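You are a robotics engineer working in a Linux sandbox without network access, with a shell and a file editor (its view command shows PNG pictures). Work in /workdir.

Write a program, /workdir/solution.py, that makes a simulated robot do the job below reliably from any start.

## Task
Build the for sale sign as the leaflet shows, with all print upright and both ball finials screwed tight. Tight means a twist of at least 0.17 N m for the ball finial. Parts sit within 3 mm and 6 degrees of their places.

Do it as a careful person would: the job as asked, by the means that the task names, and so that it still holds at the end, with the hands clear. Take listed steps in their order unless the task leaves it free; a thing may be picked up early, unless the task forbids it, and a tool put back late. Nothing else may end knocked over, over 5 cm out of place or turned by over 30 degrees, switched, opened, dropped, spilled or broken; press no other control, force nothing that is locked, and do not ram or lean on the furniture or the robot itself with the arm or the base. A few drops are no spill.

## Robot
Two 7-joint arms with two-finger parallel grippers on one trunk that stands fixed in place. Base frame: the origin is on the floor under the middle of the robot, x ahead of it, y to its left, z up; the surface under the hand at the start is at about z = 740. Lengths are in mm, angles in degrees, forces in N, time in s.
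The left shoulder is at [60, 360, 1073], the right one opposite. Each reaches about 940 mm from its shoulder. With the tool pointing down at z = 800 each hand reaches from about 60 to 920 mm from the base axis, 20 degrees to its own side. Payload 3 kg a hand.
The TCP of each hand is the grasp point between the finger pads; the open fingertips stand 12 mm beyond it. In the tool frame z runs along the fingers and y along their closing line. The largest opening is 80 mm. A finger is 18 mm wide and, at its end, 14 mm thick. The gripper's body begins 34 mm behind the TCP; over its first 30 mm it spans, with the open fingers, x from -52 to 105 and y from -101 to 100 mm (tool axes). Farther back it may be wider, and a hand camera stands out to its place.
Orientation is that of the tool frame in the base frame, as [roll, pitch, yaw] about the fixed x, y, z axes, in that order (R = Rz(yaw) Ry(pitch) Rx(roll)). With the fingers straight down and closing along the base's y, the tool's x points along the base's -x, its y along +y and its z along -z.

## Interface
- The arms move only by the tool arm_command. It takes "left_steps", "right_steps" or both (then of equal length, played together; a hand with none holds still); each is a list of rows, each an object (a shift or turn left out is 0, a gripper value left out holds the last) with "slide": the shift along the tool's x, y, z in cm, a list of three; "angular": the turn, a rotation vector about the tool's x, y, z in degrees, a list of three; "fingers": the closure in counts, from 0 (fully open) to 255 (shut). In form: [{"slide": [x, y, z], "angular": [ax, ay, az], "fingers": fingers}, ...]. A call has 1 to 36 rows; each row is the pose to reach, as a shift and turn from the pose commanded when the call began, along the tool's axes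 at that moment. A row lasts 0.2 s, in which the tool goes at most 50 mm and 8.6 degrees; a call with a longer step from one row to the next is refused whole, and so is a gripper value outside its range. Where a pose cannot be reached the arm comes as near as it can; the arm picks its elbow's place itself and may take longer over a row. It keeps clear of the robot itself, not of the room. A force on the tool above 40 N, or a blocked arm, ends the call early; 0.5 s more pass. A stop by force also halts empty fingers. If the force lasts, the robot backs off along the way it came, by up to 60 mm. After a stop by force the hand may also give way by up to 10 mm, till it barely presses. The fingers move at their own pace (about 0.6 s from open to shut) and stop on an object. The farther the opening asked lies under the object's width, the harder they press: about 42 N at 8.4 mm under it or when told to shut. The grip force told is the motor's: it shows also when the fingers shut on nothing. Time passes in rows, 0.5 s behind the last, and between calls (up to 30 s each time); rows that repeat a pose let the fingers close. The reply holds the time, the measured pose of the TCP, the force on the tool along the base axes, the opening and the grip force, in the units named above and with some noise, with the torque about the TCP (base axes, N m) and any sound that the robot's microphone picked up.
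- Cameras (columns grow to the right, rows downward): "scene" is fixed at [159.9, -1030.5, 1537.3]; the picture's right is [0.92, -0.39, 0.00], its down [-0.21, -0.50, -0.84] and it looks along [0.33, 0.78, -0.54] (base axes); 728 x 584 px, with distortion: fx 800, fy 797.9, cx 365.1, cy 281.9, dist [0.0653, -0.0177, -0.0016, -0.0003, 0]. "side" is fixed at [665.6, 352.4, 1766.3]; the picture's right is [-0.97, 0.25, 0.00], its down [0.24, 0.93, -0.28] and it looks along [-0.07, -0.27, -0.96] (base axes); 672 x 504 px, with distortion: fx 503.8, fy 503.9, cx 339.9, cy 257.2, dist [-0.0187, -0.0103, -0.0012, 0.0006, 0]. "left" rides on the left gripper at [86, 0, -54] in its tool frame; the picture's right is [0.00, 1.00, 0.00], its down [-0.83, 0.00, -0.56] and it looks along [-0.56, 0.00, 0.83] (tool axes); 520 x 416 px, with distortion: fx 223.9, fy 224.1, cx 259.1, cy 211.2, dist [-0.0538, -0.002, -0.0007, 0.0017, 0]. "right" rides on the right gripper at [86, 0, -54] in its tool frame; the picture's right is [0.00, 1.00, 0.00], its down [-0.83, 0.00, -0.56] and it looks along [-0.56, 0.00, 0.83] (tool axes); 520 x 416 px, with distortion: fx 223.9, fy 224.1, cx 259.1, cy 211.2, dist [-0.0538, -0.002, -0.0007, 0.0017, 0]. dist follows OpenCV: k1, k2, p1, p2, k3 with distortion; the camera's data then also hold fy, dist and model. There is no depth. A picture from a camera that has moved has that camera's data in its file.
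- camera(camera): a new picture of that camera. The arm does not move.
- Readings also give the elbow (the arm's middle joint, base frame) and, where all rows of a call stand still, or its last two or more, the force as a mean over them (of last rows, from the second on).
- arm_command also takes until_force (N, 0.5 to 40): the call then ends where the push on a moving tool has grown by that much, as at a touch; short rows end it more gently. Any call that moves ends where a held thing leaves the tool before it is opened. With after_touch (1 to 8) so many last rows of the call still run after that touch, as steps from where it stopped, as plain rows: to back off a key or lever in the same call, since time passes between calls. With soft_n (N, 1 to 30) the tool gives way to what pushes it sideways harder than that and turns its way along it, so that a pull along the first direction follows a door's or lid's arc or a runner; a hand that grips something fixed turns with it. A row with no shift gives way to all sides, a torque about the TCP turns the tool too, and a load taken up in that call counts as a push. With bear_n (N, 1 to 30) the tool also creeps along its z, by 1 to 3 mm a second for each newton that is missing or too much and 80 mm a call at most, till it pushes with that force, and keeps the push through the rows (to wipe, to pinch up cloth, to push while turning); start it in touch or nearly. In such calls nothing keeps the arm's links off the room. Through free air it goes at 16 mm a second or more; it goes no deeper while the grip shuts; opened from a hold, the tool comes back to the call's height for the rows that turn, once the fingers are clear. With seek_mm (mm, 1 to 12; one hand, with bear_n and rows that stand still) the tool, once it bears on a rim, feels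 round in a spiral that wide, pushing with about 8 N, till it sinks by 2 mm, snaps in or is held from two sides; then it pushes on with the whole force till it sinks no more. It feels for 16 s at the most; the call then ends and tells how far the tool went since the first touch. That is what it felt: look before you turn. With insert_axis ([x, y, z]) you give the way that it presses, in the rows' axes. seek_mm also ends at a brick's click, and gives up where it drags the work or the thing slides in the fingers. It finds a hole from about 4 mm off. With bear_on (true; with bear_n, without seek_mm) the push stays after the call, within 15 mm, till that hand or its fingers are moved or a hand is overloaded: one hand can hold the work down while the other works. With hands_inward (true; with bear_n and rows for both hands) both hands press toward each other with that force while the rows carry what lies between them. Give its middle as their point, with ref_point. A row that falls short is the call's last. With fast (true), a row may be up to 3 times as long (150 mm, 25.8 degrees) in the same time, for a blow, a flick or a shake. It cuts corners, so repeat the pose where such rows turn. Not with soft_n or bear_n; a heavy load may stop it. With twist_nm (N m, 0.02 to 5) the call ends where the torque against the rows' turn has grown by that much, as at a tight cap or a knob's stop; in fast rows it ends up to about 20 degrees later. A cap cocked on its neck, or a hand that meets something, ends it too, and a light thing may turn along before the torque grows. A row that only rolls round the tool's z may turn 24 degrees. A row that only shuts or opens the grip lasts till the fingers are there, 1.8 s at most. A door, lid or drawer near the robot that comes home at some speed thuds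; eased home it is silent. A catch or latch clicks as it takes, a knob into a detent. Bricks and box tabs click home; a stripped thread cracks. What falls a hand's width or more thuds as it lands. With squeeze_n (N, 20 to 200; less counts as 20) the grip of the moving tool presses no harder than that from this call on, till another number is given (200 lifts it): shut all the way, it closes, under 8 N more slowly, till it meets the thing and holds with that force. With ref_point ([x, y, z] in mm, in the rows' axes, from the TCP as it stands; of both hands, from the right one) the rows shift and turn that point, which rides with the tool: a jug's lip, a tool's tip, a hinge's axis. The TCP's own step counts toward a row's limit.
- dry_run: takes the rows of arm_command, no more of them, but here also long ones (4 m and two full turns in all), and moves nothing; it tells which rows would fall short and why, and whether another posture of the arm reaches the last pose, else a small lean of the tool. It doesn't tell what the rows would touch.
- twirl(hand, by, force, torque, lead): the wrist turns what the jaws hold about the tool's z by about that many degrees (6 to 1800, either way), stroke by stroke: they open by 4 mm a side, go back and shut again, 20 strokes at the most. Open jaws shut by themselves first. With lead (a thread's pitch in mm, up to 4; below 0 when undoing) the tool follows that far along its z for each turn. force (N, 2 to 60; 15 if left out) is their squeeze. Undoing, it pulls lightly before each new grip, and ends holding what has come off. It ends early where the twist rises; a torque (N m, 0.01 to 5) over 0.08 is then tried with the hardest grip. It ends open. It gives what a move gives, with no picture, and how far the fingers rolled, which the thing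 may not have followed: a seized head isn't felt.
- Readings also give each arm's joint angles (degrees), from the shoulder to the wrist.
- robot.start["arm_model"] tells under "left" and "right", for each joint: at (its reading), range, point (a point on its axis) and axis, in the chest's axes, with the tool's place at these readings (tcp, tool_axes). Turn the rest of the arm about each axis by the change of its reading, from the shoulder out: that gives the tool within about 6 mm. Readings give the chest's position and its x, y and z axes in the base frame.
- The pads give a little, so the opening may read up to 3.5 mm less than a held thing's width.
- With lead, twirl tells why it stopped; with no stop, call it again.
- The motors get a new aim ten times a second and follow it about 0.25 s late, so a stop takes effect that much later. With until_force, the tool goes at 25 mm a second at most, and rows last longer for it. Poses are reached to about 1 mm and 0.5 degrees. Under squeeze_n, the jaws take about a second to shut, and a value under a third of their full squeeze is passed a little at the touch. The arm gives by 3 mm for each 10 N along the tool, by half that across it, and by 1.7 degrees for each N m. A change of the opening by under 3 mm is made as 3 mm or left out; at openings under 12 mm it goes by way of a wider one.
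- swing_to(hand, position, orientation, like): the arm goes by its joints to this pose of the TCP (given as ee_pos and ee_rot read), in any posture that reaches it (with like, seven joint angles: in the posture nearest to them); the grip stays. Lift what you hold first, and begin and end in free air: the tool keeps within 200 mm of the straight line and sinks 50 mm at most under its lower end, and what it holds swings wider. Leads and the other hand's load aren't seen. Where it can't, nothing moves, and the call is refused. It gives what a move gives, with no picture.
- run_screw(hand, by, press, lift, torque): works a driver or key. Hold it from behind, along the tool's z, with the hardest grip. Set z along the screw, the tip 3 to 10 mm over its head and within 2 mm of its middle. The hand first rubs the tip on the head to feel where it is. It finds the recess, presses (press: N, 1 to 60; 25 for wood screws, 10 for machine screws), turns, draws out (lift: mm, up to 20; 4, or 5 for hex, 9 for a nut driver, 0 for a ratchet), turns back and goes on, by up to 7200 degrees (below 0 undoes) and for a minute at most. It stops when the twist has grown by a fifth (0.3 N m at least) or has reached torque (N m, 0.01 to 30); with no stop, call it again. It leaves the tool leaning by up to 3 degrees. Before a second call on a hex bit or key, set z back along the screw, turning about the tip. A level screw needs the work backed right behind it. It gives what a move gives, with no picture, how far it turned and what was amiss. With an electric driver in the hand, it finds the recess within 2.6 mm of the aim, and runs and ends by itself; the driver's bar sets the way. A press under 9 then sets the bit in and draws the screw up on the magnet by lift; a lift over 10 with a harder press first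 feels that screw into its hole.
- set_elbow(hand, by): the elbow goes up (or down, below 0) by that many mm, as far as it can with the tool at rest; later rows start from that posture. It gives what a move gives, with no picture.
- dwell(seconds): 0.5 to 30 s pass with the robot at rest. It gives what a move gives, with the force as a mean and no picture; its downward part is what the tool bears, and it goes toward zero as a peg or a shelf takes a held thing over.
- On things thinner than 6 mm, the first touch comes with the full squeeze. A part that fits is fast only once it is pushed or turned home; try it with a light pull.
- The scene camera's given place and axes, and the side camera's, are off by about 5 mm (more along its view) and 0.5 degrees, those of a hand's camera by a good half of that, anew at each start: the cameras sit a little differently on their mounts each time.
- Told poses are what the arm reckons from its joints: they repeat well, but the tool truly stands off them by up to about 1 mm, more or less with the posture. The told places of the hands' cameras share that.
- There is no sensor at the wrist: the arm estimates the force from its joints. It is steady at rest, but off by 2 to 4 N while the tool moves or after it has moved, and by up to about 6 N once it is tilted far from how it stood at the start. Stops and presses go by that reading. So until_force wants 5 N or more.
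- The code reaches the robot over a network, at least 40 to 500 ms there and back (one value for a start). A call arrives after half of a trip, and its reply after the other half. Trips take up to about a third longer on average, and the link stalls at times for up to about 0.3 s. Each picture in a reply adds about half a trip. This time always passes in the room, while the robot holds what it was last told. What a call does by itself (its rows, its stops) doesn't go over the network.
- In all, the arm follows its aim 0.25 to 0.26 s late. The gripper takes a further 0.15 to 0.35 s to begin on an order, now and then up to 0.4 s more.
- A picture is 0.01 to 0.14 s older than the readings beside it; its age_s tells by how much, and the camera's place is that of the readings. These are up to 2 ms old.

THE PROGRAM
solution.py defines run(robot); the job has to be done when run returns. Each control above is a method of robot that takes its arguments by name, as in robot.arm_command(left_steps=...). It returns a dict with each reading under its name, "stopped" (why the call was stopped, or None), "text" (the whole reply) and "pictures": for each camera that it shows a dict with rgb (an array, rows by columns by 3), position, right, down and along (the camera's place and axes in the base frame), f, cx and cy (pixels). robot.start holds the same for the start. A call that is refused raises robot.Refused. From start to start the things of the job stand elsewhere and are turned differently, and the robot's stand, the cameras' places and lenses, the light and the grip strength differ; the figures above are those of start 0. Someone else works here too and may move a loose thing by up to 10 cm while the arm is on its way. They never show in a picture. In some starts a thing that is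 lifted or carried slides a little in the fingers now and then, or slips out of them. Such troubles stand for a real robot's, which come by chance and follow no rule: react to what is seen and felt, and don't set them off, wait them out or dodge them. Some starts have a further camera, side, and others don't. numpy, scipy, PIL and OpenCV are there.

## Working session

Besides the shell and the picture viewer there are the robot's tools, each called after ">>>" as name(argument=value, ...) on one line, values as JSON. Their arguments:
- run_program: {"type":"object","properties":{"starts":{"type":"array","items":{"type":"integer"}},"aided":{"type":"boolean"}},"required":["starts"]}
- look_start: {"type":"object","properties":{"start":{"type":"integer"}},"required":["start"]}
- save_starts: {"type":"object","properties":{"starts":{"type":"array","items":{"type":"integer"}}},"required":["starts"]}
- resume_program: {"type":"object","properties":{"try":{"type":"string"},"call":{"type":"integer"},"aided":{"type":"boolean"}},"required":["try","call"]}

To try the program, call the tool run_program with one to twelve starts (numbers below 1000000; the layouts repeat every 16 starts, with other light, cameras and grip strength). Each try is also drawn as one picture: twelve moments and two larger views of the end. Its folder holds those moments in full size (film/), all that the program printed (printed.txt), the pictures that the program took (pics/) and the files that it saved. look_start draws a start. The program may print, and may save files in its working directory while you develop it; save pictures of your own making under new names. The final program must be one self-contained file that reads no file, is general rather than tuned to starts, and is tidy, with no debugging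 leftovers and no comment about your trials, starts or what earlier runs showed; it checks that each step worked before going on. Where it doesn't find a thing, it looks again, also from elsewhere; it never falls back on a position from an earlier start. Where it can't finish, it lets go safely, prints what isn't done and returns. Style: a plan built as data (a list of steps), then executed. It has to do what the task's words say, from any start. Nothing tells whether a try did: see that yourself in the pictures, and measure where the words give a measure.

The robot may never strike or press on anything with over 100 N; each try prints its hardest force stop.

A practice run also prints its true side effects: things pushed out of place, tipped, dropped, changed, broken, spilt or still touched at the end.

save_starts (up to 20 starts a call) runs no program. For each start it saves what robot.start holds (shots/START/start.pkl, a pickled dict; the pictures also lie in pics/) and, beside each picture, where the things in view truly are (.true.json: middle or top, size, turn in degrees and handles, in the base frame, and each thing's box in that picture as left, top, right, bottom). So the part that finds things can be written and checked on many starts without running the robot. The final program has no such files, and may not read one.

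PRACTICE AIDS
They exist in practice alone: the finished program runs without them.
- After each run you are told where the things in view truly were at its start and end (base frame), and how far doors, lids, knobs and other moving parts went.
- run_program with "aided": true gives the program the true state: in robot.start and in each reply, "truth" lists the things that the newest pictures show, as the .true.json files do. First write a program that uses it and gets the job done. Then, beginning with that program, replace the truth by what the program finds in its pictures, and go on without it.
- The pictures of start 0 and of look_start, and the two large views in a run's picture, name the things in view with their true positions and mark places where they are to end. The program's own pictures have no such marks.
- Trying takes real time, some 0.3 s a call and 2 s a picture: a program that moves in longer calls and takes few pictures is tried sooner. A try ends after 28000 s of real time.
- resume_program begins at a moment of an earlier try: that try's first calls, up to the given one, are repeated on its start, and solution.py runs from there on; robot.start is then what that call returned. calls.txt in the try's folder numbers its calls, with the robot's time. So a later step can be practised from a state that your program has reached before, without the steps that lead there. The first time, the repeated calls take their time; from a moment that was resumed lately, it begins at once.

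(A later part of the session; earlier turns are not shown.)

```bash
cd /workdir; sed -n 1,380p src/d_planner.py
```

```text
# ---------------------------------------------------------------- choosing grips and ways

TRANSIT = 1100.0        # height of the TCP while an arm swings
MEETING = (480.0, 0.0, 1150.0)      # where one hand gives a part to the other
STAND_OFF = 130.0       # from how far a hand comes straight at a part that the other holds
FINGER_ROOM = 5.0       # the least by which the fingers open wider than the part
REGRIP_COST = 25.0
AWKWARD = 20.0          # a pick that costs more is made early, while there is room for it
LOOSE = ("rail", "holder", "pack", "finial")

Grips = namedtuple("Grips", "tools width cost bearing zone")
Site = namedtuple("Site", "poses costs slide")
# Reach: an arm swings to its perch in the posture `joints`, and goes on straight over `hover` to `tool`.
Reach = namedtuple("Reach", "cost part tool hover perch joints")
Choice = namedtuple("Choice", "cost side grip width reach")
# Move: where a held part goes next: to its "seat", to the "table", or to the other "hand", the taker.
Move = namedtuple("Move", "cost goal reach taker", defaults=[None])
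# Slide: a shift and a turn for a part that stays lying; its cost is below 0 by what it is expected to gain.
Slide = namedtuple("Slide", "cost shift angle")


def some(grips, index):
    return Grips(*(values[index] for values in grips))


def grips_in(choices):
    return Grips(np.array([choice.grip for choice in choices]), np.array([choice.width for choice in choices]), 0, 0, 0)


def grip_spots(low, high, size):
    """Places for the TCP along one side of a face; in some the fingertips end just short of the far side."""
    middle = (low + high) / 2
    if high - low < 10:
        return middle + np.array([0, 3.5, -3.5, 12.6 - size / 2, size / 2 - 12.6])
    inset = np.array([d for d in (-5, -2, 1, 5, 10) if d < (high - low) / 2])
    offset = np.array([d for d in (-60, -40, -20, -10, 0, 10, 20, 40, 60) if abs(d) < (high - low) / 2 - 12 or d == 0])
    return np.concatenate([low + inset, high - inset, middle + offset])


@functools.lru_cache(None)
def grips_of(kind):
    """All ways to pinch a kind of thing, as tool poses in its frame."""
    pad = np.array(list(itertools.product(np.linspace(-8, 8, 9), [0], np.linspace(-6, 11, 10))))
    found = []
    for k in [k for k in range(kind.round, 3) if kind.size[k] < 70]:
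        low, high = bounds(kind.boxes[0])
        closing = np.eye(3)[k]
        low[k] = high[k] = (low[k] + high[k]) / 2
        if kind.round:
            low[:2], high[:2] = -3 * (1 - closing[:2]), 3 * (1 - closing[:2])
        if k < 2:
            high[2] = kind.neck
        spots = np.array(list(itertools.product(*([low[i]] if i == k else grip_spots(low[i], high[i], kind.size[i])
                                                  for i in range(3)))))
        zones = np.digitize((spots - (low + high) / 2) / kind.size, (-0.21, 0.21)) @ (1, 3, 9)
        most = np.prod(np.minimum(np.delete(high - low, k) / 19, 1))
        for bearing, (angle, flip) in enumerate(itertools.product(np.arange(0, 360, 7.5), (1, -1)), 100 * k):
            way = spun(closing * angle) @ np.roll(closing, 1)
            tools = pose(spots, np.c_[np.cross(flip * closing, way), flip * closing, way])
            touch = pad @ tools[0, :3, :3].T + spots[:, None]
            hold = np.minimum(((touch > low - 1e-6) & (touch < high + 1e-6)).all(2).mean(1) / most, 1)
            cost = 8 * (1 - hold) ** 2 + np.linalg.norm(spots[:, :2], axis=1) / 25 + 4 * (k == 2)
            found += [(tools[i], kind.size[k], cost[i], bearing, zones[i]) for i in np.nonzero(hold > 0.33)[0]]
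    grips = Grips(*map(np.array, zip(*found)))
    return some(grips, clearance(grips.tools[:, None] @ HAND, kind.boxes) > 1)


def shortlist(groups, cost, each):
    """Indices of the cheapest few in each group."""
    order = np.lexsort((cost, groups))
    order = order[np.isfinite(cost[order])]
    return order[np.arange(len(order)) - np.searchsorted(groups[order], groups[order]) < each]


def cheapest(ways):
    return min(filter(None, ways), key=lambda way: way.cost, default=None)


def unlike(choices, count):
    """The cheapest choices, leaving out those that are much like a cheaper one."""
    kept = []
    for choice in sorted(choices, key=lambda choice: choice.cost):
        if len(kept) < count and not any(other.side == choice.side and alike(other.grip, choice.grip) for other in kept):
            kept.append(choice)
    return kept


def site_at(kind, at, slide=0.0):
    return Site(at @ kind.turns, np.zeros(len(kind.turns)), slide)


def just(at):
    """A site of one pose."""
    return Site(at[None], np.zeros(1), 0.0)


def site_of(part):
    """Where a part is to be picked. A board in the rack has play and may be leaned a little."""
    site = site_at(part.kind, part.pose)
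    if part.name not in ("strip", "panel", "plate") or not part.holder:
        return site
    leans = np.array([0, -2.5, 2.5, -5, 5])
    poses = (site.poses[:, None] @ pose(rot=turn("x", leans))).reshape(-1, 4, 4)
    return site._replace(poses=poses, costs=np.tile(abs(leans) ** 2 / 2 + abs(leans), len(site.poses)))


def askew(part):
    """Wide grips well within the ends of a lying round part, square to it and turned a little."""
    grips, angles = grips_of(part.kind), np.array([-45, -25, 0, 25, 45])
    grips = some(grips, lies_round(part) & (abs(grips.tools[:, 2, 3] - part.kind.size[2] / 2) < part.kind.size[2] / 2 - 4))
    g, a = np.indices((len(grips.cost), len(angles))).reshape(2, -1)
    tools = pose(grips.tools[g, :3, 3], spun(np.outer(angles, part.pose[2, :3]))[a] @ grips.tools[g, :3, :3])
    return Grips(tools, grips.width[g] + 24, grips.cost[g] + (angles[a] / 18) ** 2, len(angles) * grips.bearing[g] + a, grips.zone[g])


def lies_round(part):
    return part.kind.round and abs(part.pose[2, 2]) < 0.5


def presses(part):
    """Ways to bear on a lying part with the fingertips, as grips. A wide part gets the two tips apart, to steer it."""
    body, opening = part.boxes()[:1], 80.0 * too_wide(part.kind)
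    offsets = np.where(part.kind.size > 30, 0.3 * part.kind.size, 5.0)
    shifts = np.array(list(itertools.product(*[(0, -by, by) if abs(rise) < 0.7 else (0,) for by, rise in zip(offsets, part.pose[2])])))
    spots = (part.middle() + shifts @ part.pose[:3, :3].T) * (1, 1, 0) + TRANSIT * UP
    spots[:, 2] -= crossings(spots, -UP, body)[:, 0].clip(0, TRANSIT)
    yaws, leans = np.array(list(itertools.product(range(0, 360, 15), (0, -20, 20, -40, 40, 55)))).T
    rots = pointing(yaws + yaw_of(part.pose), leans)
    edges = np.einsum("nij,nj->ni", rots, np.outer(np.sign(rots[:, 2, 0].round(3)), (-9, 0, 0)) + (0, 0, 12))
    tools = pose(spots[:, None] - edges, rots)
    tips = spots[:, None] + np.array([-1, 1])[:, None, None, None] * 0.6 * opening * rots[:, :, 1]
    s, r = np.nonzero(distances(tips, body).max((0, -1)) < 4)
    cost = np.linalg.norm(shifts / offsets, axis=1)[s] * 2
    return Grips(inv(part.pose) @ tools[s, r], np.full(len(s), opening - FINGER_ROOM), cost, r, s)


def slid(part, shift, angle=0.0):
    """The pose of a part that is shifted, and turned about the vertical through its middle."""
    return flat(*(part.middle() + shift), angle) @ pose(-part.middle()) @ part.pose


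def too_wide(kind):
    """Whether a thing cannot be pinched at all while it lies flat."""
    return np.median(kind.size) > 70


def sides_of(base):
    """The four sides of the base, each as a frame on the table with its x into the base, and its length."""
    for angle in range(0, 360, 90):
        depth, length, _ = abs(turn("z", angle)) @ base.kind.size
        yield base.pose @ flat(0, 0, 0, angle) @ pose((-depth / 2, 0, 0)), length


def tipping(board, wall):
    """Tool poses along which the shut fingertips push a flat board against a wall, and tip it up on its long edge there."""
    local = carry(inv(wall) @ board.boxes()[0], CORNERS)
    angle, radius = np.radians(np.linspace(0, 90, 25)), board.kind.size[2] - 3
    x = np.r_[local[:, 0].min() - 8, -radius * np.cos(angle) - 4.5 * np.sin(angle)]
    z = np.r_[0, (radius - 0.5) * np.sin(angle)]
    return wall @ pose(np.c_[x - 14, np.full(len(x), local[:, 1].mean()), z + 12.6])


def other_side(side):
    return "left" if side == "right" else "right"


def room_between(giver, takers):
    """The gap between a hand on a part and each of the hands that might come for it, also while they part."""
    grips, widths = np.array([taker.grip for taker in takers]), np.array([taker.width for taker in takers])
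    gaps = np.where(grips[:, :3, 2] @ giver.grip[:3, 2] < 0.4, 12.0, 0.0)
    for coming, going in ((0, 0), (25, 0), (0, 25), (55, 0), (0, 55)):
        live = np.nonzero(gaps > 2)[0]
        hands = (grips[live] @ pose((0, 0, -coming)))[:, None] @ hand_boxes(widths[live] + 14)
        held = giver.grip @ pose((0, 0, -going)) @ hand_boxes(giver.width + 14)
        gaps[live] = np.minimum(gaps[live], clearance(hands, held, 12.0))
    return gaps


def crowding(gaps):
    return np.where(gaps > 2, (12 - gaps) ** 2 / 20, np.inf)


class Planner:
    """Chooses arm, grip and way for each part, among the things as they are known."""

    def __init__(self, chains, things, clutter=NO_BOXES, shunned=()):
        self.chains, self.things, self.clutter = chains, things, clutter
        self.shunned = list(shunned)        # tool poses at which something has failed
        self.base = next(thing for thing in things if thing.name == "base")

    def obstacles(self, *but):
        known = [thing.boxes() for thing in self.things if thing.pose is not None and thing not in but]
        return np.concatenate([TABLE_TOP[None], self.clutter, *known])

    def sign(self):
        return [thing for thing in self.things if thing.fitted]

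    def sky(self):
        """A height above all the work."""
        tops = [bounds(thing.boxes())[1][0, 2] for thing in self.sign() if thing.pose is not None]
        return 12 + max(tops, default=TABLE)

    def seat(self, step):
        return site_at(KINDS[step.part], self.base.pose @ pose(step.seat), step.slide)

    def spare(self, name):
        return [thing for thing in self.things if thing.name == name and not thing.fitted]

    # ---- one hand at one site

    def hand_room(self, part, grips, site, least=0.4):
        """For each grip and each pose of the site: the cost for the hand, and the lowest tool pose it may take."""
        tools = site.poses @ grips.tools[:, None]
        cost = np.full(tools.shape[:2], np.inf)
        g, s = np.nonzero((abs(tools[..., 2, 1]) < (0.14 if part.kind.round else 1)) & (tools[..., 2, 2] < -0.42))
        obstacles = self.obstacles(part)
        for lift in np.linspace(0, site.slide, 9 if site.slide else 1):
            raised = moved(tools[g, s], (0, 0, lift))
            gap = clearance(raised[:, None] @ hand_boxes(grips.width[g] + FINGER_ROOM, FINGER_ROOM / 2), obstacles, 5.0)
            free = gap > (least if lift == site.slide else 0.4)
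            tilt = np.degrees(np.arccos(-raised[free, 2, 2].clip(-1, 1)))
            slid = 12 * (lift / site.slide) ** 2 if site.slide else 0
            cost[g[free], s[free]] = site.costs[s[free]] + (tilt / 35) ** 2 + (5 - gap[free]) ** 2 / 6 + slid
            tools[g[free], s[free]] = raised[free]
            g, s = g[~free], s[~free]
        return cost + 10 * sum(alike(tools, failed) for failed in self.shunned), tools

    def stretch(self, side, tools):
        slack = self.chains[side].slack(tools)
        return np.where(slack > 3, np.maximum(0, 30 - slack) ** 2 / 100, np.inf)

    def perches(self, side, hovers):
        """Poses high above the hover poses, drawn in as far as the arm's reach needs."""
        chain = self.chains[side]
        perches = hovers.copy()
        perches[:, 2, 3] = np.maximum(TRANSIT, hovers[:, 2, 3] + 50)
        inward = unit((chain.shoulder - perches[:, :3, 3]) * (1, 1, 0))
        perches[:, :3, 3] += inward * np.clip(25 - chain.slack(perches), 0, 70)[:, None]
        return perches

    def arm_room(self, side, tools, ways, obstacles):
        """The strain of an arm that comes to the tool poses by ways (from near to far), and its posture at the farthest."""
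        chain = self.chains[side]
        joints, strain = chain.solve(tools)
        gap = link_clearance(chain, joints, obstacles)
        strain += np.where(gap > 6, (30 - gap) ** 2 / 50, np.inf)
        for farther in ways:
            ok = np.isfinite(strain)
            there, more = chain.solve(farther[ok], joints[ok])
            more[(strides(there, joints[ok]) > 50) | (link_clearance(chain, there, obstacles) < 6)] = np.inf
            joints[ok], strain[ok] = there, np.maximum(strain[ok], more)
        return strain, joints

    def from_above(self, side, tools, hovers, obstacles):
        """The strain of an arm that comes down from its perch over the hover to the tool pose, with perch and posture."""
        perches = self.perches(side, hovers)
        strain, joints = self.arm_room(side, tools, (hovers, perches), obstacles)
        return strain, perches, joints

    def reaches(self, side, part, grips, site, cost, tools):
        """The best way for one arm to the site with each grip (None where it has none)."""
        cost = cost + self.stretch(side, tools)
        g, s = np.nonzero(np.isfinite(cost))
        low = tools[g, s]
        held = low @ inv(grips.tools[g])
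        foot = bounds(np.concatenate([held[:, None] @ part.kind.boxes, low[:, None] @ hand_boxes(0)], 1))[0][..., 2].min(1)
        hovers = pose(np.outer(np.maximum(self.sky() - foot, 20), UP)) @ low
        strain, perches, joints = self.from_above(side, low, hovers, self.obstacles(part))
        total = cost[g, s] + strain
        best = [None] * len(cost)
        for i in np.argsort(-total):
            if np.isfinite(total[i]):
                best[g[i]] = Reach(total[i], site.poses[s[i]], low[i], hovers[i], perches[i], joints[i])
        return best

    def choices(self, part, sites, grips=None, varied=False):
        """Promising grips with which an arm reaches all of the sites, each with its way to the first."""
        grips = grips or grips_of(part.kind)
        worn = sum(np.any([alike(grips.tools, twin) for twin in part.kind.turns @ used], 0) for used in part.grips)
        grips = grips._replace(cost=grips.cost + np.maximum(worn - 1, 0) * 4)
        rooms = [self.hand_room(part, grips, site) for site in sites]
        found = []
        for side in self.chains:
            guess = grips.cost + sum((cost + self.stretch(side, tools)).min(1) for cost, tools in rooms)
            index = shortlist(27 * grips.bearing + grips.zone, guess, 1) if varied else shortlist(grips.bearing, guess, 3)
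            ways = [self.reaches(side, part, some(grips, index), site, cost[index], tools[index])
                    for site, (cost, tools) in zip(sites, rooms)]
            found += [Choice(grips.cost[i] + sum(way.cost for way in row), side, grips.tools[i], grips.width[i], row[0])
                      for i, row in zip(index, zip(*ways)) if all(row)]
        return found

    def with_grips(self, part, choices, site, least=0.4):
        """Each of the choices whose grip also serves at another site, with its way there."""
        for side in self.chains:
            own = [choice for choice in choices if choice.side == side]
            if own:
                grips = grips_in(own)
                ways = self.reaches(side, part, grips, site, *self.hand_room(part, grips, site, least))
                yield from ((choice, way) for choice, way in zip(own, ways) if way)

    def ease(self, part):
        """The cost of the easiest way to take a part."""
        return min((choice.reach.cost for choice in self.choices(part, [site_of(part)])), default=np.inf)

    # ---- getting at parts that cannot be picked as they lie

    def supposing(self, thing, at):
        """The table as it would be with a thing, and all that it holds, at another pose; and that thing on it."""
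        things = [copy.copy(other) for other in self.things]
        twin = things[self.things.index(thing)]
        for other in things:
            other.holder = twin if other.holder is thing else other.holder
        shift_along(things, twin, at)
        return Planner(self.chains, things, self.clutter, self.shunned), twin

    def pulls(self, part, choices):
        """Those of some wide grips on a lying round part that can slide it nearer, each with its shift."""
        for choice, length in itertools.product(choices, (50, 25)):
            shift = length * unit((self.chains[choice.side].shoulder - part.middle()) * (1, 1, 0)) + UP
            load = moved(np.concatenate([choice.reach.tool @ hand_boxes(choice.width + FINGER_ROOM), part.boxes()]), shift)
            if clearance(load[None], self.obstacles(part)[1:])[0] > 3:
                yield choice._replace(cost=choice.cost + 100 / length), shift

    def fetch(self, part):
        """The best of the pulls on a part; or None."""
        choices = self.choices(part, [just(part.pose)], askew(part))
        return min(self.pulls(part, choices), key=lambda way: way[0].cost, default=None)

    def tow(self, part):
        """For a part that is kept out of reach: a wide grip beside it, and the shift by which it tows the holder; or None."""
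        holder, found = part.holder, []
        kept = [thing for thing in self.things if thing.holder is holder and thing.pose is not None]
        inward = min(((chain.shoulder - part.middle()) * (1, 1, 0) for chain in self.chains.values()), key=np.linalg.norm)
        shifts = [shift for shift in 42 * turn("z", np.array([0, -30, 30, -60, 60])) @ unit(inward)
                  if clearance(moved(holder.boxes(), shift)[None], self.obstacles(holder, *kept)[1:])[0] > 3]
        for handle in kept if shifts else []:
            later, _ = self.supposing(holder, moved(holder.pose, shifts[0]))
            twin, grips = later.things[self.things.index(handle)], grips_of(handle.kind)
            grips = some(grips, grips.width < 25)
            starts = self.choices(handle, [just(handle.pose)], grips._replace(width=grips.width + 12))
            lever = np.linalg.norm(np.cross(handle.middle() - holder.middle(), unit(shifts[0]))[2])
            found += [choice._replace(cost=choice.cost + way.cost + lever / 10 + (choice.reach.tool[2, 3] - TABLE) / 10)
                      for choice, way in later.with_grips(twin, starts, just(twin.pose))]
        return (cheapest(found), shifts[0]) if found else None

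    def tip_up(self, board, wall):
        """The choice with which a hand tips a flat board up against a wall; or None."""
        path = tipping(board, wall)[[0, 1, 7, 13, 19, 25], :3, 3]
        tools = pose(path[0], wall[:3, :3] @ pointing(np.array([90, -90])))
        grips = Grips(inv(board.pose) @ tools, np.full(2, -FINGER_ROOM), np.zeros(2), np.arange(2), np.zeros(2))
        return cheapest(self.choices(board, [just(moved(board.pose, at - path[0])) for at in path], grips))

    def wall_by(self, board):
        """The side of the base along which a board lies flat, with the choice that tips it up there; or None."""
        for wall, length in sides_of(self.base) if too_wide(board.kind) else ():
            local = carry(inv(wall) @ board.boxes()[0], CORNERS)
            (_, y, _), (x, _, z) = local.mean(0), local.max(0)
            square = np.ptp(local[:, 0]) < board.kind.size[2] + 18
            if square and -28 < x < 2 and abs(y) < length / 2 - 40 and z < 7 and (choice := self.tip_up(board, wall)):
                return wall, choice
        return None

    def berths(self, board):
        """Slides that take a flat board to a side of the base where it can be tipped up, or just short of that."""
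        flats = [turn("z", yaw) @ turn("x", np.copysign(90, board.pose[2, 1])) for yaw in (-90, 90)]
        for (wall, length), y, rot in itertools.product(sides_of(self.base), (0, -50, 50, -100, 100), flats):
            spot = carry(wall, (-board.kind.size[2] / 2 - 12, y, 0))
            later, twin = self.supposing(board, board.kind.resting(wall[:3, :3] @ rot, *spot[:2]))
            angle, shift = wrapped(yaw_of(twin.pose) - yaw_of(board.pose)), twin.middle() - board.middle()
            if abs(y) < length / 2 - 55 and abs(angle) < 100 and (choice := later.tip_up(twin, wall)):
                yield Slide(choice.cost + abs(angle) / 15 - 60, shift, angle)
                if np.linalg.norm(shift) > 60 or abs(angle) > 12:
                    yield Slide(choice.cost + abs(angle) / 15 - 35, shift - 45 * wall[:3, 0], angle)

    def clearings(self, part):
        """Slides that give a lying part more room, or bring it nearer. A round one is kept near the line of its axis."""
        kind, obstacles = part.kind, self.obstacles(part)[1:]
        tall = obstacles[bounds(obstacles)[1][:, 2] > TABLE + 60]
```

```bash
cd /workdir; sed -n 380,713p src/d_planner.py
```

```text
        def slide(shift):
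            spot = part.middle() + shift
            down = kind.resting(levelled(kind, part.pose)[:3, :3], *spot[:2]) @ kind.boxes
            gap = clearance(down[None], obstacles, 40.0)[0]
            cramped = np.maximum(140 - distances(spot, tall), 0).max(initial=0)
            remote = max(np.linalg.norm((spot - (540, 0, 0)) * (1, 0.5, 0)) - 140, 0)
            return (40 - max(gap, 0)) ** 2 / 80 + cramped / 4 + remote / 5, down[0, :3, 3] - part.middle() if gap > 0 else shift
        now = slide(np.zeros(3))[0]
        for length, way in itertools.product((20, 40, 70, 100, 140, 190, 250, 330), turn("z", np.arange(0, 360, 15))[:, :, 0]):
            if not lies_round(part) or length < 80 and abs(way @ part.pose[:3, 2]) > 0.95:
                cost, shift = slide(length * way)
                yield Slide(cost - now, shift, 0.0)

    def drag(self, part):
        """A press on a lying part, and the slide after which the part is easier to get at; or None."""
        obstacles, lying = self.obstacles(part)[1:], np.ptp(bounds(part.boxes()[0]), axis=0)[2] < 60
        starts = self.choices(part, [just(part.pose)], presses(part)) if lying else []
        slides = [*self.clearings(part), *(self.berths(part) if too_wide(part.kind) else [])] if starts else []
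        bearable, found = clearance(obstacles[:, None], part.boxes(), 2.0) - 1.5, []
        for slide in sorted(slides, key=lambda slide: slide.cost + np.linalg.norm(slide.shift) / 40):
            path = [slid(part, share * slide.shift * (1, 1, 0), share * slide.angle) for share in np.linspace(0, 1, 21)[1:]]
            free = (clearance(obstacles[:, None], np.concatenate([at @ part.kind.boxes for at in path]), 2.0) > bearable).all()
            choices, end = starts if free and len(found) < 16 else [], slid(part, slide.shift, slide.angle)
            for at in end, path[0], path[4], path[9], path[14]:
                choices = [choice._replace(cost=choice.cost + way.cost / 4) for choice, way in self.with_grips(part, choices, just(at))]
            if choices:
                later, twin = self.supposing(part, end)
                found.append((slide.cost + min(later.ease(twin) - 60, 0), cheapest(choices), slide))
        ways = [(gain + choice.cost + np.linalg.norm(slide.shift) / 40, choice, slide) for gain, choice, slide in found if gain < -3]
        return min(ways, key=lambda way: way[0])[1:] if ways else None

    # ---- changing the grip

    def open_sites(self, part, rests, keep_free=NO_BOXES):
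        """Sites on the bare table where a part may be set down, resting in one of some ways."""
        kind = part.kind
        obstacles = np.concatenate([self.obstacles(part)[1:], keep_free])
        spots = np.array(list(itertools.product(range(400, 761, 30), range(-450, 451, 30), [TABLE])))
        room = clearance(pose(spots)[:, None] @ block((2, 2, 100)), obstacles, kind.size.max() / 2 + 80)
        for y in (0, np.clip(part.pose[1, 3], -300, 300)):
            spot = spots[(room - np.linalg.norm(spots[:, :2] - (540, y), axis=1) / 5).argmax()]
            room[np.linalg.norm(spots - spot, axis=1) < 100] = -np.inf
            for rest in rests:
                for yaw in np.arange(0, 360 if rest[2, 2] < 0.9 else 360 / len(kind.turns), 45):
                    at = kind.resting(turn("z", yaw) @ rest, *spot[:2])
                    if clearance((at @ kind.boxes)[None], obstacles, 25.0)[0] > 20:
                        yield site_at(kind, at)

    def relays(self, part, starts, later, goal, keep_free=NO_BOXES, detour=np.inf):
        """Starts with moves to the table from which a second grip, among the things as they will be, leads to the goal.

        detour: the cost of a place from which no single grip does.
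        """
        twin = later.things[self.things.index(part)]
        ends = later.choices(twin, [goal])
        rests = [np.eye(3)] * part.kind.stands + [turn("y", 90)] * part.kind.round
        for site in self.open_sites(part, rests, keep_free):
            rest = min((end.cost + way.cost for end, way in later.with_grips(twin, ends, site)), default=detour)
            if rest < np.inf:
                for start, way in self.with_grips(part, starts, site):
                    yield start, Move(REGRIP_COST + way.cost + rest, "table", way)

    def meeting(self, part, giver, taker):
        """The move by which one hand brings a part to where the other takes it; or None."""
        middles = pose(MEETING, Rotation.random(1500, random_state=0).as_matrix()) @ inv(part.kind.centre)
        gives, takes = middles @ giver.grip, middles @ taker.grip
        away = np.sign(self.chains[taker.side].shoulder[1])
        cost = sum(4 * np.maximum(tools[:, 2, 2], 0) ** 2 + 3 * sense * tools[:, 1, 2] + 2 - tools[:, 0, 2]
                   for tools, sense in ((gives, -away), (takes, away))) + 6
        index = np.argsort(cost)[:90]
        cost, postures, balls = cost[index] / 3, [], []
        for side, tools in ((giver.side, gives[index]), (taker.side, takes[index])):
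            strain, joints = self.arm_room(side, tools, [tools @ pose((0, 0, -STAND_OFF))], self.obstacles(part))
            near = self.chains[side].solve(tools, joints)[0]
            cost += strain
            postures.append((near, joints))
            balls.append(link_balls(self.chains[side], near))
        (one, radii), (other, _) = balls
        cost[(np.linalg.norm(one[:, :, None] - other[:, None], axis=-1) - radii[:, None] - radii).min((1, 2)) < 40] = np.inf
        cost += 10 * sum(alike(gives[index], failed) for failed in self.shunned)
        best = cost.argmin()
        if cost[best] == np.inf:
            return None
        at, give, take = (poses[index[best]] for poses in (middles, gives, takes))
        back = take @ pose((0, 0, -STAND_OFF))
        taker = taker._replace(reach=Reach(0.0, at, take, back, back, postures[1][1][best]))
        return Move(REGRIP_COST + cost[best] + taker.cost, "hand", Reach(0.0, at, give, give, give, postures[0][0][best]), taker)

    def handovers(self, part, starts, goal):
        """Starts with moves to the other hand, from which the goal is reached in as few handovers as can be."""
        turns, grips = part.kind.turns[::3 if part.kind.round else 2], grips_of(part.kind)
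        ends = [end._replace(grip=spin @ end.grip) for end in self.choices(part, [goal], varied=True) for spin in turns]
        spare = [i for i in shortlist(27 * grips.bearing + grips.zone, grips.cost, 1) if grips.bearing[i] % 100 // 2 % 3 == 0]
        for _ in range(3):
            pairs = []
            for start in unlike(starts, 50):
                takers = [end for end in ends if end.side != start.side]
                extra = crowding(room_between(start, takers)) if takers else []
                pairs += [(start, taker) for taker in
                          unlike([end._replace(cost=end.cost + more) for end, more in zip(takers, extra) if more < np.inf], 3)]
            pairs.sort(key=lambda pair: pair[0].cost + pair[1].cost)
            found = list(itertools.islice(((start, move) for start, taker in pairs[:60]
                                           if (move := self.meeting(part, start, taker))), 6))
            if found or not ends:
                return found
            feeders = []
            for side in self.chains:
                mids = [Choice(grips.cost[i], other_side(side), grips.tools[i], grips.width[i], None) for i in spare]
                rest = np.min([np.full(len(mids), np.inf)] + [end.cost + crowding(room_between(end, mids))
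                                                              for end in unlike([e for e in ends if e.side == side], 12)], 0)
                feeders += [mid._replace(cost=mid.cost + REGRIP_COST + more) for mid, more in zip(mids, rest) if more < np.inf]
            ends = feeders
        return []

    def regrips(self, part, starts, goal):
        found = list(self.relays(part, starts, self, goal))
        return found if found and part.name == "finial" else found + self.handovers(part, starts, goal)

    # ---- whole ways

    def route(self, part, goal):
        """The best grip with which to take a part that has to go to a goal; or None."""
        found = self.choices(part, [site_of(part), goal])
        if not found or cheapest(found).cost > REGRIP_COST + 10:
            starts = self.choices(part, [site_of(part)], varied=True)
            found += [start._replace(cost=start.cost + move.cost) for start, move in self.regrips(part, starts, goal)]
        return cheapest(found)

    def onward(self, part, held, goal):
        """The next move for a part that an arm holds; or None."""
        found = [Move(way.cost, "seat", way) for _, way in self.with_grips(part, [held], goal, -1.5)]
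        if not found or found[0].cost > REGRIP_COST + 25:
            found += [move for _, move in self.regrips(part, [held], goal)]
        return cheapest(found)

    def put_away(self, part, held):
        """A move that lays a held part on the table in any way; or None."""
        rests = [turn("x", 90), turn("x", -90), turn("y", 90), turn("y", -90)] + [np.eye(3), turn("x", 180)] * (not part.kind.tip)
        return cheapest(Move(way.cost + (site.poses[0] @ part.kind.centre)[2, 3] - TABLE, "table", way)
                        for site in self.open_sites(part, rests) for _, way in self.with_grips(part, [held], site, -1.5))

    def upright_reach(self, part, at, height):
        """Side and way for a hand that comes straight down on a part, with room to turn round its axis."""
        tools = at @ pose((0, 0, height), pointing(np.arange(0, 360, 15.0)))
        found = []
        for side, chain in self.chains.items():
            hovers = moved(tools, (0, 0, 45))
            strain, perches, joints = self.from_above(side, tools, hovers, self.obstacles(part))
            cost = strain + self.stretch(side, tools) + ((joints[:, 6] - (chain.low[6] + chain.high[6]) / 2) / 60) ** 2
            i = cost.argmin()
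            found.append((side, Reach(cost[i], at, tools[i], hovers[i], perches[i], joints[i])))
        return min(found, key=lambda way: way[1].cost)

    # ---- places to look from

    def lookouts(self, side, points, distance, dip, blinds, busy=NO_BOXES, facing=None):
        """Ways for a hand to places from which its camera sees some points, the best first; each well apart from the others.

        It should look from about a distance and dip, and if asked along a line. blinds hide the view. busy: the other arm.
        """
        grid = itertools.product(range(0, 360, 15), (-25, -12, 0, 12, 25), range(0, 360, 45), (0.85, 1.0, 1.25, 1.55))
        yaw, steeper, roll, farther = np.array(list(grid), float).T
        sights = pointing(yaw, 90 - dip - steeper)
        eyes = points.mean(0) - sights[..., 2] * distance * farther[:, None]
        rots = sights @ turn("z", roll) @ turn("y", 25)
        tools = pose(eyes - rots @ LENS, rots)
        cost = self.stretch(side, tools) + (steeper / 15) ** 2 + 6 * abs(farther - 0.95) + 2 * (1 + rots[:, 2, 2]) ** 2
        if facing is not None:
            cost += (np.degrees(np.arccos(abs(sights[..., 2] @ facing).clip(0, 1))) / 28) ** 2
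        live = np.nonzero((cost < 20) & (rots[:, 2, 2] < 0.3))[0]
        hovers = tools.copy()
        hovers[:, 2, 3] = np.maximum(tools[:, 2, 3], TRANSIT - 50)
        obstacles = np.concatenate([self.obstacles(), busy])
        for part in (0.0, 0.35, 0.7, 1.0):
            on_the_way = tools[live] + part * (self.perches(side, hovers[live]) - tools[live])
            live = live[clearance(on_the_way[:, None] @ hand_boxes(80), obstacles, 30.0) > 28]
        unseen = hidden(eyes[live, None], points, blinds).mean(1)
        cost[live] += np.where(unseen < 0.65, 12 * unseen, np.inf)
        live = live[shortlist(yaw[live], cost[live], 25)]
        strain, perches, joints = self.from_above(side, tools[live], hovers[live], obstacles)
        cost = cost[live] + strain + 10 * sum(alike(tools[live], failed) for failed in self.shunned)
        while cost.min(initial=np.inf) < 40:
            i = cost.argmin()
            yield Reach(cost[i], None, tools[live[i]], hovers[live[i]], perches[i], joints[i])
            cost[sights[live, :, 2] @ sights[live[i], :, 2] > np.cos(np.radians(40))] = np.inf

    # ---- looking ahead

    def ahead(self, at, count, left=None):
        """The table as it will be with the base at this pose, once the first steps of the plan are done."""
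        later = Planner(self.chains, [copy.copy(thing) for thing in self.things], self.clutter, self.shunned)
        shift_along(later.things, later.base, at)
        for step in pending(self.things):
            if isinstance(step, Fit) and PLAN.index(step) < count:
                part = next(twin for thing, twin in zip(self.things, later.things)
                            if twin.name == step.part and not twin.fitted and thing is not left)
                part.pose, part.fitted, part.steps = at @ pose(step.seat), True, (step,)
        return later

    def sweep(self, goal):
        return np.array([between(self.base.pose, goal, part) for part in np.linspace(0, 1, 7)]) @ self.base.kind.boxes[0]

    def outlook(self, part, at):
        """The table as it will be when a part has its turn, with the base at this pose, and the part's seat."""
        step = [step for step in pending(self.things) if isinstance(step, Fit) and step.part == part.name][-1]
        later = self.ahead(at, PLAN.index(step), part)
        return later, later.seat(step)

    def loose(self):
        return [thing for thing in self.things if thing.name in LOOSE and not thing.fitted and thing.pose is not None]

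    def hemmed_in(self, at):
        """The loose parts that will be hard to get at when their turn comes, with the base at this pose."""
        laters = [(part, self.outlook(part, at)[0]) for part in self.loose()]
        return [part for part, later in laters if later.ease(later.things[self.things.index(part)]) > AWKWARD]

    def hauls(self, goal):
        """Ways for both hands, each on a rod, to slide the base to a pose; or None."""
        path = np.array([between(self.base.pose, goal, part) for part in np.linspace(0, 1, 4)])
        yaws, leans = np.array(list(itertools.product(range(0, 360, 15), (0, -20, -40, 20)))).T
        obstacles, pairs = self.obstacles(*self.sign()), []
        for rods in (RODS, RODS[::-1]):
            found = []
            for (side, chain), x in zip(self.chains.items(), rods):
                tools = path[:, None] @ pose((x, 40, 160), pointing(yaws, leans))
                hovers = moved(tools[0], (0, 0, 60))
                cost, perches, joints = self.from_above(side, tools[0], hovers, obstacles)
                pulls = unit(np.diff(tools[..., :3, 3], axis=0))
                slippery = 10 * (1 - (pulls * tools[1:, :, :3, 1]).sum(-1) ** 2).mean(0) + abs(leans) / 40
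                hands, postures = tools[:, :, None] @ hand_boxes(40), [joints]
                for tool, hand in zip(tools, hands):
                    now, strain = chain.solve(tool, postures[-1])
                    blocked = (clearance(hand, obstacles) < 5) | (strides(now, postures[-1]) > 50)
                    cost = np.where(blocked, np.inf, np.maximum(cost, strain + self.stretch(side, tool)))
                    postures.append(now)
                found.append([(Reach(cost[i] + slippery[i], goal, tools[0, i], hovers[i], perches[i], joints[i]),
                               hands[0, i], link_balls(chain, np.array(postures)[:, i]))
                              for i in np.argsort(cost + slippery)[:40] if cost[i] < 15])
            pairs += itertools.product(*found)
        for (left, hand, (a, radii)), (right, other, (b, _)) in sorted(pairs, key=lambda pair: pair[0][0].cost + pair[1][0].cost):
            links = np.linalg.norm(a[:, :, None] - b[:, None], axis=-1) - radii[:, None] - radii
            if links.min() > 50 and clearance(hand[None], other, 50.0)[0] > 40:
                return dict(zip(self.chains, (left, right)))
        return None


class Siting:
    """Finds the nearest place for the base at which the arms reach every seat."""

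    def __init__(self, planner):
        self.planner = planner
        self.loose = planner.loose()
        fixed = [thing for thing in planner.things if thing not in self.loose]
        self.fixed = Planner(planner.chains, fixed, planner.clutter).obstacles(*planner.sign())[1:]
        self.bare = planner.ahead(planner.base.pose, 0)
        for thing, twin in zip(planner.things, self.bare.things):
            twin.pose = twin.pose if thing in fixed else None
        self.tries = {count: self.worth_trying(count) for count, step in enumerate(PLAN) if isinstance(step, Fit)}
        self.tests = [functools.partial(self.seating, count) for count in range(len(PLAN))]
        for part in self.loose:
            if self.bare.ease(part) > AWKWARD:
                self.tests.append(functools.partial(self.taking, part, *self.worth_taking(part)))

    def worth_trying(self, count):
        """Arms and grips for a step; the cost of each includes that of getting the part into the grip."""
        step, now = PLAN[count], self.planner
        later = now.ahead(now.base.pose, count)
        part = later.spare(step.part)[0]
        sign, grips = Planner(now.chains, later.sign()), grips_of(part.kind)
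        index = shortlist(grips.bearing, grips.cost + sign.hand_room(part, grips, sign.seat(step))[0].min(1), 1)
        price = 12.0 if part.holder and step.part != "strip" else 0.0
        regripped = [Choice(grips.cost[i] + price, side, grips.tools[i], grips.width[i], None)
                     for side in now.chains for i in index]
        direct = later.choices(part, [site_of(part)]) if price else []
        return [[choice._replace(cost=choice.cost - choice.reach.cost) for choice in direct], regripped]

    def worth_taking(self, part):
        """Choices with which a loose part could be picked, and pulled, if the base and the posts were gone."""
        free = self.bare.ahead(moved(self.bare.base.pose, (0, 0, -500)), 2)
        return free.choices(part, [site_of(part)]), free.choices(part, [just(part.pose)], askew(part))

    def taking(self, part, picks, pulls, at):
        """The cost of taking a hemmed-in part before or after the posts are up."""
        costs = [100.0]
        for later in self.bare.ahead(at, 0), self.bare.ahead(at, 2):
            costs += [way.cost for _, way in later.with_grips(part, picks, site_of(part))]
            wide = [choice._replace(cost=way.cost, reach=way) for choice, way in later.with_grips(part, pulls, just(part.pose))]
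            costs += [choice.cost + 3 for choice, _ in later.pulls(part, wide)]
        return min(costs)

    def seating(self, count, at):
        """The cost of a step of the plan."""
        step, later = PLAN[count], self.bare.ahead(at, count)
        if isinstance(step, Screw):
            return 2 * later.upright_reach(None, at @ pose(step.seat), 21)[1].cost
        part, cost = later.spare(step.part)[0], np.inf
        for choices in self.tries[count]:
            if choices and cost > 8 + cheapest(choices).cost:
                cost = min([cost] + [choice.cost + way.cost for choice, way in later.with_grips(part, choices, later.seat(step))])
        return cost

    def burden(self, at, limit):
        """How awkward the job is with the base at a pose; inf from the limit on."""
        total = 0.0
        for index, test in enumerate(self.tests):
            total += max(0.0, test(at) - 8)
            if total >= limit:
                self.tests.insert(0, self.tests.pop(index))
                return np.inf
        return total

    def best(self):
        """The pose for the base."""
        start = self.planner.base.pose
        best, least = start, min(self.burden(start, 200.0), 200.0)
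        moves = np.array(list(itertools.product(range(-240, 61, 30), range(-180, 181, 30), range(-90, 91, 15))), float)
        parts = np.linspace(0, 1, 7)[1:, None, None] * moves
        shifts = start[:3, 3] + parts * (1, 1, 0)
        paths = pose(shifts, turn("z", parts[..., 2]) @ start[:3, :3]).swapaxes(0, 1)
        sweeps = paths @ self.planner.base.kind.boxes[0]
        price = 35 + np.hypot(moves[:, 0], moves[:, 1]) / 15 + abs(moves[:, 2]) / 6
        for part in self.loose:
            price += 10 * (clearance(sweeps, part.boxes(), 20.0) < 15)
        price[clearance(sweeps, self.fixed, 15.0) < 12] = np.inf
        for index in np.argsort(price)[:500]:
            if price[index] >= least:
                break
            cost = price[index] + self.burden(paths[index, -1], least - price[index])
            if cost < least and self.planner.hauls(paths[index, -1]):
                best, least = paths[index, -1], cost
        return best
```

```bash
cd /workdir; cat src/c_parts.py; cat dev/cl.py
```

```text
# ---------------------------------------------------------------- boxes
# A box is a pose whose three axes are scaled to its half sizes.

CORNERS = np.array(list(itertools.product((-1.0, 1.0), repeat=3)))


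def box(x, y, z):
    low, high = np.array([x, y, z], float).T
    return pose((low + high) / 2, np.diag((high - low) / 2))


def block(size, x=0.0, y=0.0):
    return pose((x, y, size[2] / 2), np.diag(size) / 2)


def bounds(boxes):
    half = abs(boxes[..., :3, :3]).sum(-1)
    return boxes[..., :3, 3] - half, boxes[..., :3, 3] + half


def clearance(groups, obstacles, enough=10.0):
    """The least gap between each group of boxes and the obstacles, counted up to enough."""
    movers = groups.reshape(-1, 4, 4)
    (low, high), (floor, ceiling) = bounds(movers), bounds(obstacles)
    near = np.ones((len(movers), len(obstacles)), bool)
    for k in range(3):
        near &= (low[:, None, k] < ceiling[:, k] + enough) & (high[:, None, k] > floor[:, k] - enough)
    pairs, least = np.argwhere(near), np.full(len(groups), enough)
    for i, j in (pairs[first:first + 4000].T for first in range(0, len(pairs), 4000)):
        a, b = movers[i, :3], obstacles[j, :3]
        edges_a, edges_b = a[..., :3].swapaxes(1, 2), b[..., :3].swapaxes(1, 2)
        crossed = np.cross(edges_a[:, :, None], edges_b[:, None] + 1e-4).reshape(-1, 9, 3)
        axes = unit(np.concatenate([edges_a, edges_b, crossed], 1))
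        spans = abs(axes @ np.concatenate([a[..., :3], b[..., :3], b[..., 3:] - a[..., 3:]], 2))
        np.minimum.at(least, i // groups.shape[1], (spans[..., 6] - spans[..., :6].sum(-1)).max(1))
    return least


def crossings(eye, ways, boxes):
    """After how much of each way a ray from the eye is in each of the boxes; inf if it misses it."""
    into = inv(boxes)
    start = np.einsum("bij,...j->...bi", into[:, :3, :3], eye) + into[:, :3, 3]
    way = np.einsum("bij,...j->...bi", into[:, :3, :3], ways) + 1e-9
    one, other = (-1 - start) / way, (1 - start) / way
    enters = np.minimum(one, other).max(-1).clip(0)
    return np.where(enters < np.maximum(one, other).min(-1), enters, np.inf)


def hidden(eye, points, boxes):
    """Which points lie in or behind any of the boxes."""
    return (crossings(eye, points - eye, boxes) < 1).any(-1)


def distances(points, boxes):
    """From each point to each box."""
    half = np.linalg.norm(boxes[:, :3, :3], axis=1)
    local = np.einsum("...ki,kij->...kj", points[..., None, :] - boxes[:, :3, 3], boxes[:, :3, :3] / half[:, None])
    return np.linalg.norm(np.maximum(abs(local) - half, 0), axis=-1)


NO_BOXES = np.zeros((0, 4, 4))
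TABLE_TOP = box((200, 1400), (-1500, 1500), (TABLE - 300, TABLE))

# The gripper's body, its camera and the last link in the tool frame, with a margin.
HAND = np.array([
    box((-23, 23), (-104, 104), (-56, -32)),
    box((-33, 33), (-107, 107), (-126, -56)),
    box((-54, -20), (-20, 20), (-87, -42)),
    pose((93.5, 0, -65), turn("y", -34)) @ box((-15, 15), (-15, 15), (-15, 15)),
    pose((56, 0, -83), turn("y", -20)) @ box((-32, 32), (-7, 7), (-7, 7)),
    box((-26, 26), (-94, 94), (-155, -126)),
    box((-47, 47), (-26, 26), (-185, -107)),
    box((-36, 36), (-47, 47), (-185, -107)),
])
LENS = np.array([86.0, 0.0, -54.0])
FINGER = np.array([box((-9, 9), (0, 14), (-5, 12)), box((-10, 10), (0, 21), (-13, -5)), box((-11, 11), (0, 27), (-34, -13))])

# The wrist and the forearm of the right arm as balls: x, y, z and radius.
WRIST_BALLS = np.array([(0, -20, 0, 52), (0, 20, 0, 52), (-44, 0, -5, 56), (-88, 0, 15, 50), (-88, 0, -45, 52)], float)
FOREARM_BALLS = np.array([(0, 55, 0, 54), (0, 85, 0, 50), (0, 78, -45, 46), (0, 72, -90, 42), (0, 68, -135, 42),
                          (0, 45, -180, 52), (0, 15, -220, 62), (0, 0, -270, 62), (0, 0, -330, 62)], float)


def hand_boxes(opening, travel=0.0):
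    """The hand at one opening or at each of an array of openings. Each finger also takes up its `travel` inward."""
    shift = np.multiply.outer(opening, (0, 0.5, 0))
    finger = pose(shift)[..., None, :, :] @ (FINGER + travel / 2 * np.outer((0, 1, 0, 0), (0, 1, 0, -1)))
    body = np.broadcast_to(HAND, np.shape(opening) + HAND.shape)
    return np.concatenate([finger, flat(0, 0, 0, 180) @ finger, body], -3)


def link_balls(chain, joints):
    """The forearm and the wrist in each of an array of postures: the balls' middles and their radii."""
    _, fore, wrist, _ = chain.frames(joints)
    middles = [(balls[:, :3] * (1, chain.sign[0], 1)) @ link[:, :3, :3].swapaxes(1, 2) + link[:, None, :3, 3]
               for link, balls in ((fore, FOREARM_BALLS), (wrist, WRIST_BALLS))]
    return np.concatenate(middles, 1), np.r_[FOREARM_BALLS[:, 3], WRIST_BALLS[:, 3]]


def link_boxes(chain, joints):
    """The forearm and the wrist in one posture, as a box round each ball."""
    middles, radii = link_balls(chain, joints[None])
    return pose(middles[0], 0.85 * radii[:, None, None] * np.eye(3))


def link_clearance(chain, joints, obstacles, enough=30.0):
    middles, radii = link_balls(chain, joints)
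    tall = obstacles[bounds(obstacles)[1][:, 2] > (middles[..., 2] - radii).min(initial=np.inf) - enough]
    return (distances(middles, tall) - radii[:, None]).min((1, 2), initial=enough)


# ---------------------------------------------------------------- the things

def ring(diameter, z, x=0.0, y=0.0, corners=16):
    angle = (np.arange(corners) + 0.5) * 2 * np.pi / corners
    return np.c_[x + diameter / 2 * np.cos(angle), y + diameter / 2 * np.sin(angle), np.full(corners, z)]


def frame(length, width, z, x=0.0, y=0.0):
    return np.array([(x + i * length / 2, y + j * width / 2, z) for i, j in ((-1, -1), (1, -1), (1, 1), (-1, 1))])


def ball(diameter, z):
    return np.vstack([ring(diameter * np.cos(a), z + diameter / 2 * np.sin(a)) for a in np.radians(np.arange(-80, 81, 20))])


def lathe(*rings):
    """A round solid through rings, each given by its diameter and height."""
    return np.vstack([ring(diameter, z) for diameter, z in rings])


# Ink: a band on both x faces, on both y faces or on the top (z), by which a part's way up can be told.
# It is `length` long across the face, reaches from `low` to `high` on it, and is lighter by `shade`.
Ink = namedtuple("Ink", "face length low high shade")


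class Kind:
    """A kind of thing, upright with its origin in the middle of its foot.

    turns: in how many turns about its z it is the same. solids: its convex pieces as corner points.
    marks: the rims of its holes. neck: how far up it is gripped. stands: whether it stands safely on the bare table.
    shiny: whether it mirrors other colours. extra: the boxes of what juts out of it. tip: how its point below the foot looks.
    mistakes: an axis and the angles about it by which it may be turned so that only its ink tells.
    """

    def __init__(self, size, colour, turns=2, solids=None, marks=(), ink=(), extra=(), tip=None, neck=None, stands=True,
                 shiny=False, mistakes=("y", [180])):
        self.size, self.colour, self.marks, self.ink = np.array(size, float), colour, marks, ink
        self.round = turns > 4
        self.turns = pose(rot=turn("z", np.arange(turns) * 360 / turns))
        self.boxes = np.array([block(size), *extra])
        self.solids = solids or [carry(self.boxes[0], CORNERS)]
        self.neck, self.stands, self.shiny, self.tip = neck or size[2], stands, shiny, tip
        self.centre = pose(self.boxes[0, :3, 3])
        self.mistakes = self.centre @ pose(rot=turn(*mistakes)) @ inv(self.centre)

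    def resting(self, rot, x=0.0, y=0.0, z=TABLE):
        """The pose in which it lies on a surface at height z, turned by rot, with its middle over x, y."""
        low, high = bounds(pose(rot=rot) @ self.boxes[0])
        return pose((x - (low[0] + high[0]) / 2, y - (low[1] + high[1]) / 2, z - low[2]), rot)


RODS = (-88, 88)
TILE_SLOTS = {"green tile": -128, "teal tile": -78, "orange tile": -28}
KINDS = {
    "base": Kind((320, 130, 24), "black", turns=1,
                 marks=[frame(42.6, 6.6, 24, x, -40) for x in TILE_SLOTS.values()]
                 + [frame(25.2, 25.2, 24, x, 40) for x in RODS]
                 + [frame(100.4, 24.9, 24, 58, -40), ring(11.6, 24, 138, -40, 8)]),
    "rod": Kind((8, 8, 158), "grey", turns=24, solids=[lathe((8, 0), (8, 158))]),
    "rack": Kind((185, 220, 20), "wood"),
    "stand": Kind((170, 70, 28), "wood"),
    "leaflet": Kind((420, 2, 297), "white", extra=[box((-210, 210), (-145, -1), (0, 297))]),
    "post": Kind((24, 24, 133), "white", ink=[Ink("x", 5, 0, 133, -0.3)], mistakes=("z", [90])),
    "strip": Kind((160, 4, 32), "yellow", ink=[Ink("y", 114, 15, 26, -0.3)], stands=False),
    "panel": Kind((160, 4, 92), "navy", ink=[Ink("y", 94, 18, 42, 0.5), Ink("y", 28, 48, 74, 0.5)], stands=False),
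    "rail": Kind((212, 26, 14), "white", ink=[Ink("z", 101, -2.5, 2.5, -0.5)],
                 marks=[frame(101, 5, 14)] + [ring(9.2, 14, x, 0, 8) for x in RODS]),
    "finial": Kind((24, 24, 39), "gold", turns=24, solids=[lathe((24, 0), (24, 16)), ball(23, 27.5)], neck=22),
    "plate": Kind((100, 4, 38), "red", ink=[Ink("y", 86, 17, 28, 0.3)], stands=False),
    **{name: Kind((42, 6, 46), name.split()[0], ink=[Ink("y", 32, 14, 22, 0.25), Ink("y", 26, 27, 39, 0.25)], stands=False,
                  mistakes=("y", [90, 180, 270])) for name in TILE_SLOTS},
    "holder": Kind((99, 24, 34), "grey", ink=[Ink("z", 93, -9, 9, -0.3)], marks=[frame(93, 18, 34)], shiny=True),
    "pack": Kind((89, 15, 51), "white", ink=[Ink("y", 89, 44, 49, -0.8)]),
    "pen": Kind((11, 11, 89), "navy", turns=24, solids=[lathe((10.5, 0), (11, 19), (9, 86.5), (6, 88.5))], stands=False,
                extra=[box((-5.4, 5.4), (-5.4, 5.4), (-31, 0))],
                tip=Kind((11, 11, 31), "grey", turns=24, solids=[lathe((11, 0), (10.5, -21), (2, -31))], shiny=True)),
}

LEAFLET_LEAN = 29.0

# Where things are kept: the holder and the height of their foot in it; and the places that each holder has.
KEPT = {"post": ("stand", 10), "pen": ("stand", 37),
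        **{name: ("rack", 6) for name in ("strip", "panel", "plate", *TILE_SLOTS)}}
PLACES = {"stand": [(-60, 0), (0, 0), (60, 0)],
          "rack": [(0, -30), (0, 30)] + [(x, y) for x in (-60, 0, 60) for y in (-90, 90)]}


TRUSTED = 0.05


class Thing:
    """One thing on the table. Its pose is None while it is not known where it is."""

    def __init__(self, name, at=None, fitted=False):
        self.name, self.kind, self.pose = name, KINDS[name], at
        self.holder = None          # the rack or stand that it is kept in
        self.fitted = fitted        # whether it belongs to the sign by now
        self.steps = ()             # the steps of the plan that are done with it
        self.grips = []             # those with which it has been picked; one that keeps coming up is of no use
        self.trust = TRUSTED        # how much speaks for its being the way round that its pose has it

    def boxes(self):
        return self.pose @ self.kind.boxes

    def middle(self):
        return self.boxes()[0, :3, 3]


def shift_along(things, holder, at):
    """Gives the base, the rack or the stand a new pose, together with all that it holds."""
    motion = at @ inv(holder.pose)
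    for thing in things:
        if thing.pose is not None and (thing is holder or thing.holder is holder or thing.fitted and holder.fitted):
            thing.pose = motion @ thing.pose


# ---------------------------------------------------------------- the plan

# Fit: a part goes down into its seat (in the frame of the sign's base), the last `depth` mm of the way guided.
# Where the hand cannot follow it all the way, it may slide the last `slide` mm by itself.
# With `feel`, the hand feels round for the hole; other parts would turn in the fingers if it did.
Fit = namedtuple("Fit", "part seat depth slide feel", defaults=[0, False])
# Screw: the part that the step before has set on is turned down to its seat till it is tight.
Screw = namedtuple("Screw", "part seat")

PLAN = [
    Fit("post", (88, 40, 16), 158, feel=True),
    Fit("post", (-88, 40, 16), 158, feel=True),
    Fit("strip", (0, 40, 24), 125, slide=60),
    Fit("panel", (0, 40, 56), 93, slide=24),
    Fit("rail", (0, 40, 149), 25),
    Fit("finial", (88, 40, 170.5), 3.5, feel=True),
    Screw("finial", (88, 40, 163)),
    Fit("finial", (-88, 40, 170.5), 3.5, feel=True),
    Screw("finial", (-88, 40, 163)),
    Fit("plate", (0, 40, 155), 8),
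    Fit("orange tile", (TILE_SLOTS["orange tile"], -40, 12), 12, slide=7),
    Fit("teal tile", (TILE_SLOTS["teal tile"], -40, 12), 12, slide=7),
    Fit("green tile", (TILE_SLOTS["green tile"], -40, 12), 12, slide=7),
    Fit("holder", (58, -40, 16), 8),
    Fit("pack", (58, -40, 21.5), 28.5),
    Fit("pen", (138, -40, 35), 20, feel=True),
]


def pending(things):
    """The steps of the plan that are not done yet."""
    return [step for step in PLAN if not any(step in thing.steps for thing in things)]

# cl.py RUN : pictures of a clean run.  list A B | show idx...
import glob,json,cv2,sys,numpy as np
run=sys.argv[1];fs=sorted(glob.glob(f'/workdir/runs/{run}/pics/*.json'),key=lambda f:int(f.split('/')[-1].split('_')[0]))
fs=[f for f in fs if not f.split('/')[-1].startswith('000')]
cams=[l.split() for l in open(f'/workdir/runs/{run}/calls.txt') if 'camera' in l]
by={int(c[0]):f for f,c in zip(fs,cams)}
if sys.argv[2]=='list':
    for f,c in zip(fs,cams):
        j=json.load(open(f));p=np.array(j['position']);a=np.array(j['along'])
        if int(sys.argv[3])<=int(c[0])<=int(sys.argv[4]):
            print(f"{c[0]}{f.split('_')[-1][0]}"+(f"({p[0]:.0f},{p[1]:.0f},{p[2]:.0f})" if p[2]<1120 else ''),end=' ')
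else:
    ims=[]
    for n in sys.argv[3:]:
        im=cv2.imread(by[int(n)][:-5]+'.png');cv2.putText(im,n,(4,14),0,.5,(255,0,255));ims.append(im)
    while len(ims)%3: ims.append(ims[0]*0)
    cv2.imwrite('/workdir/tmp/s.png',np.vstack([np.hstack(ims[i:i+3]) for i in range(0,len(ims),3)]))
```

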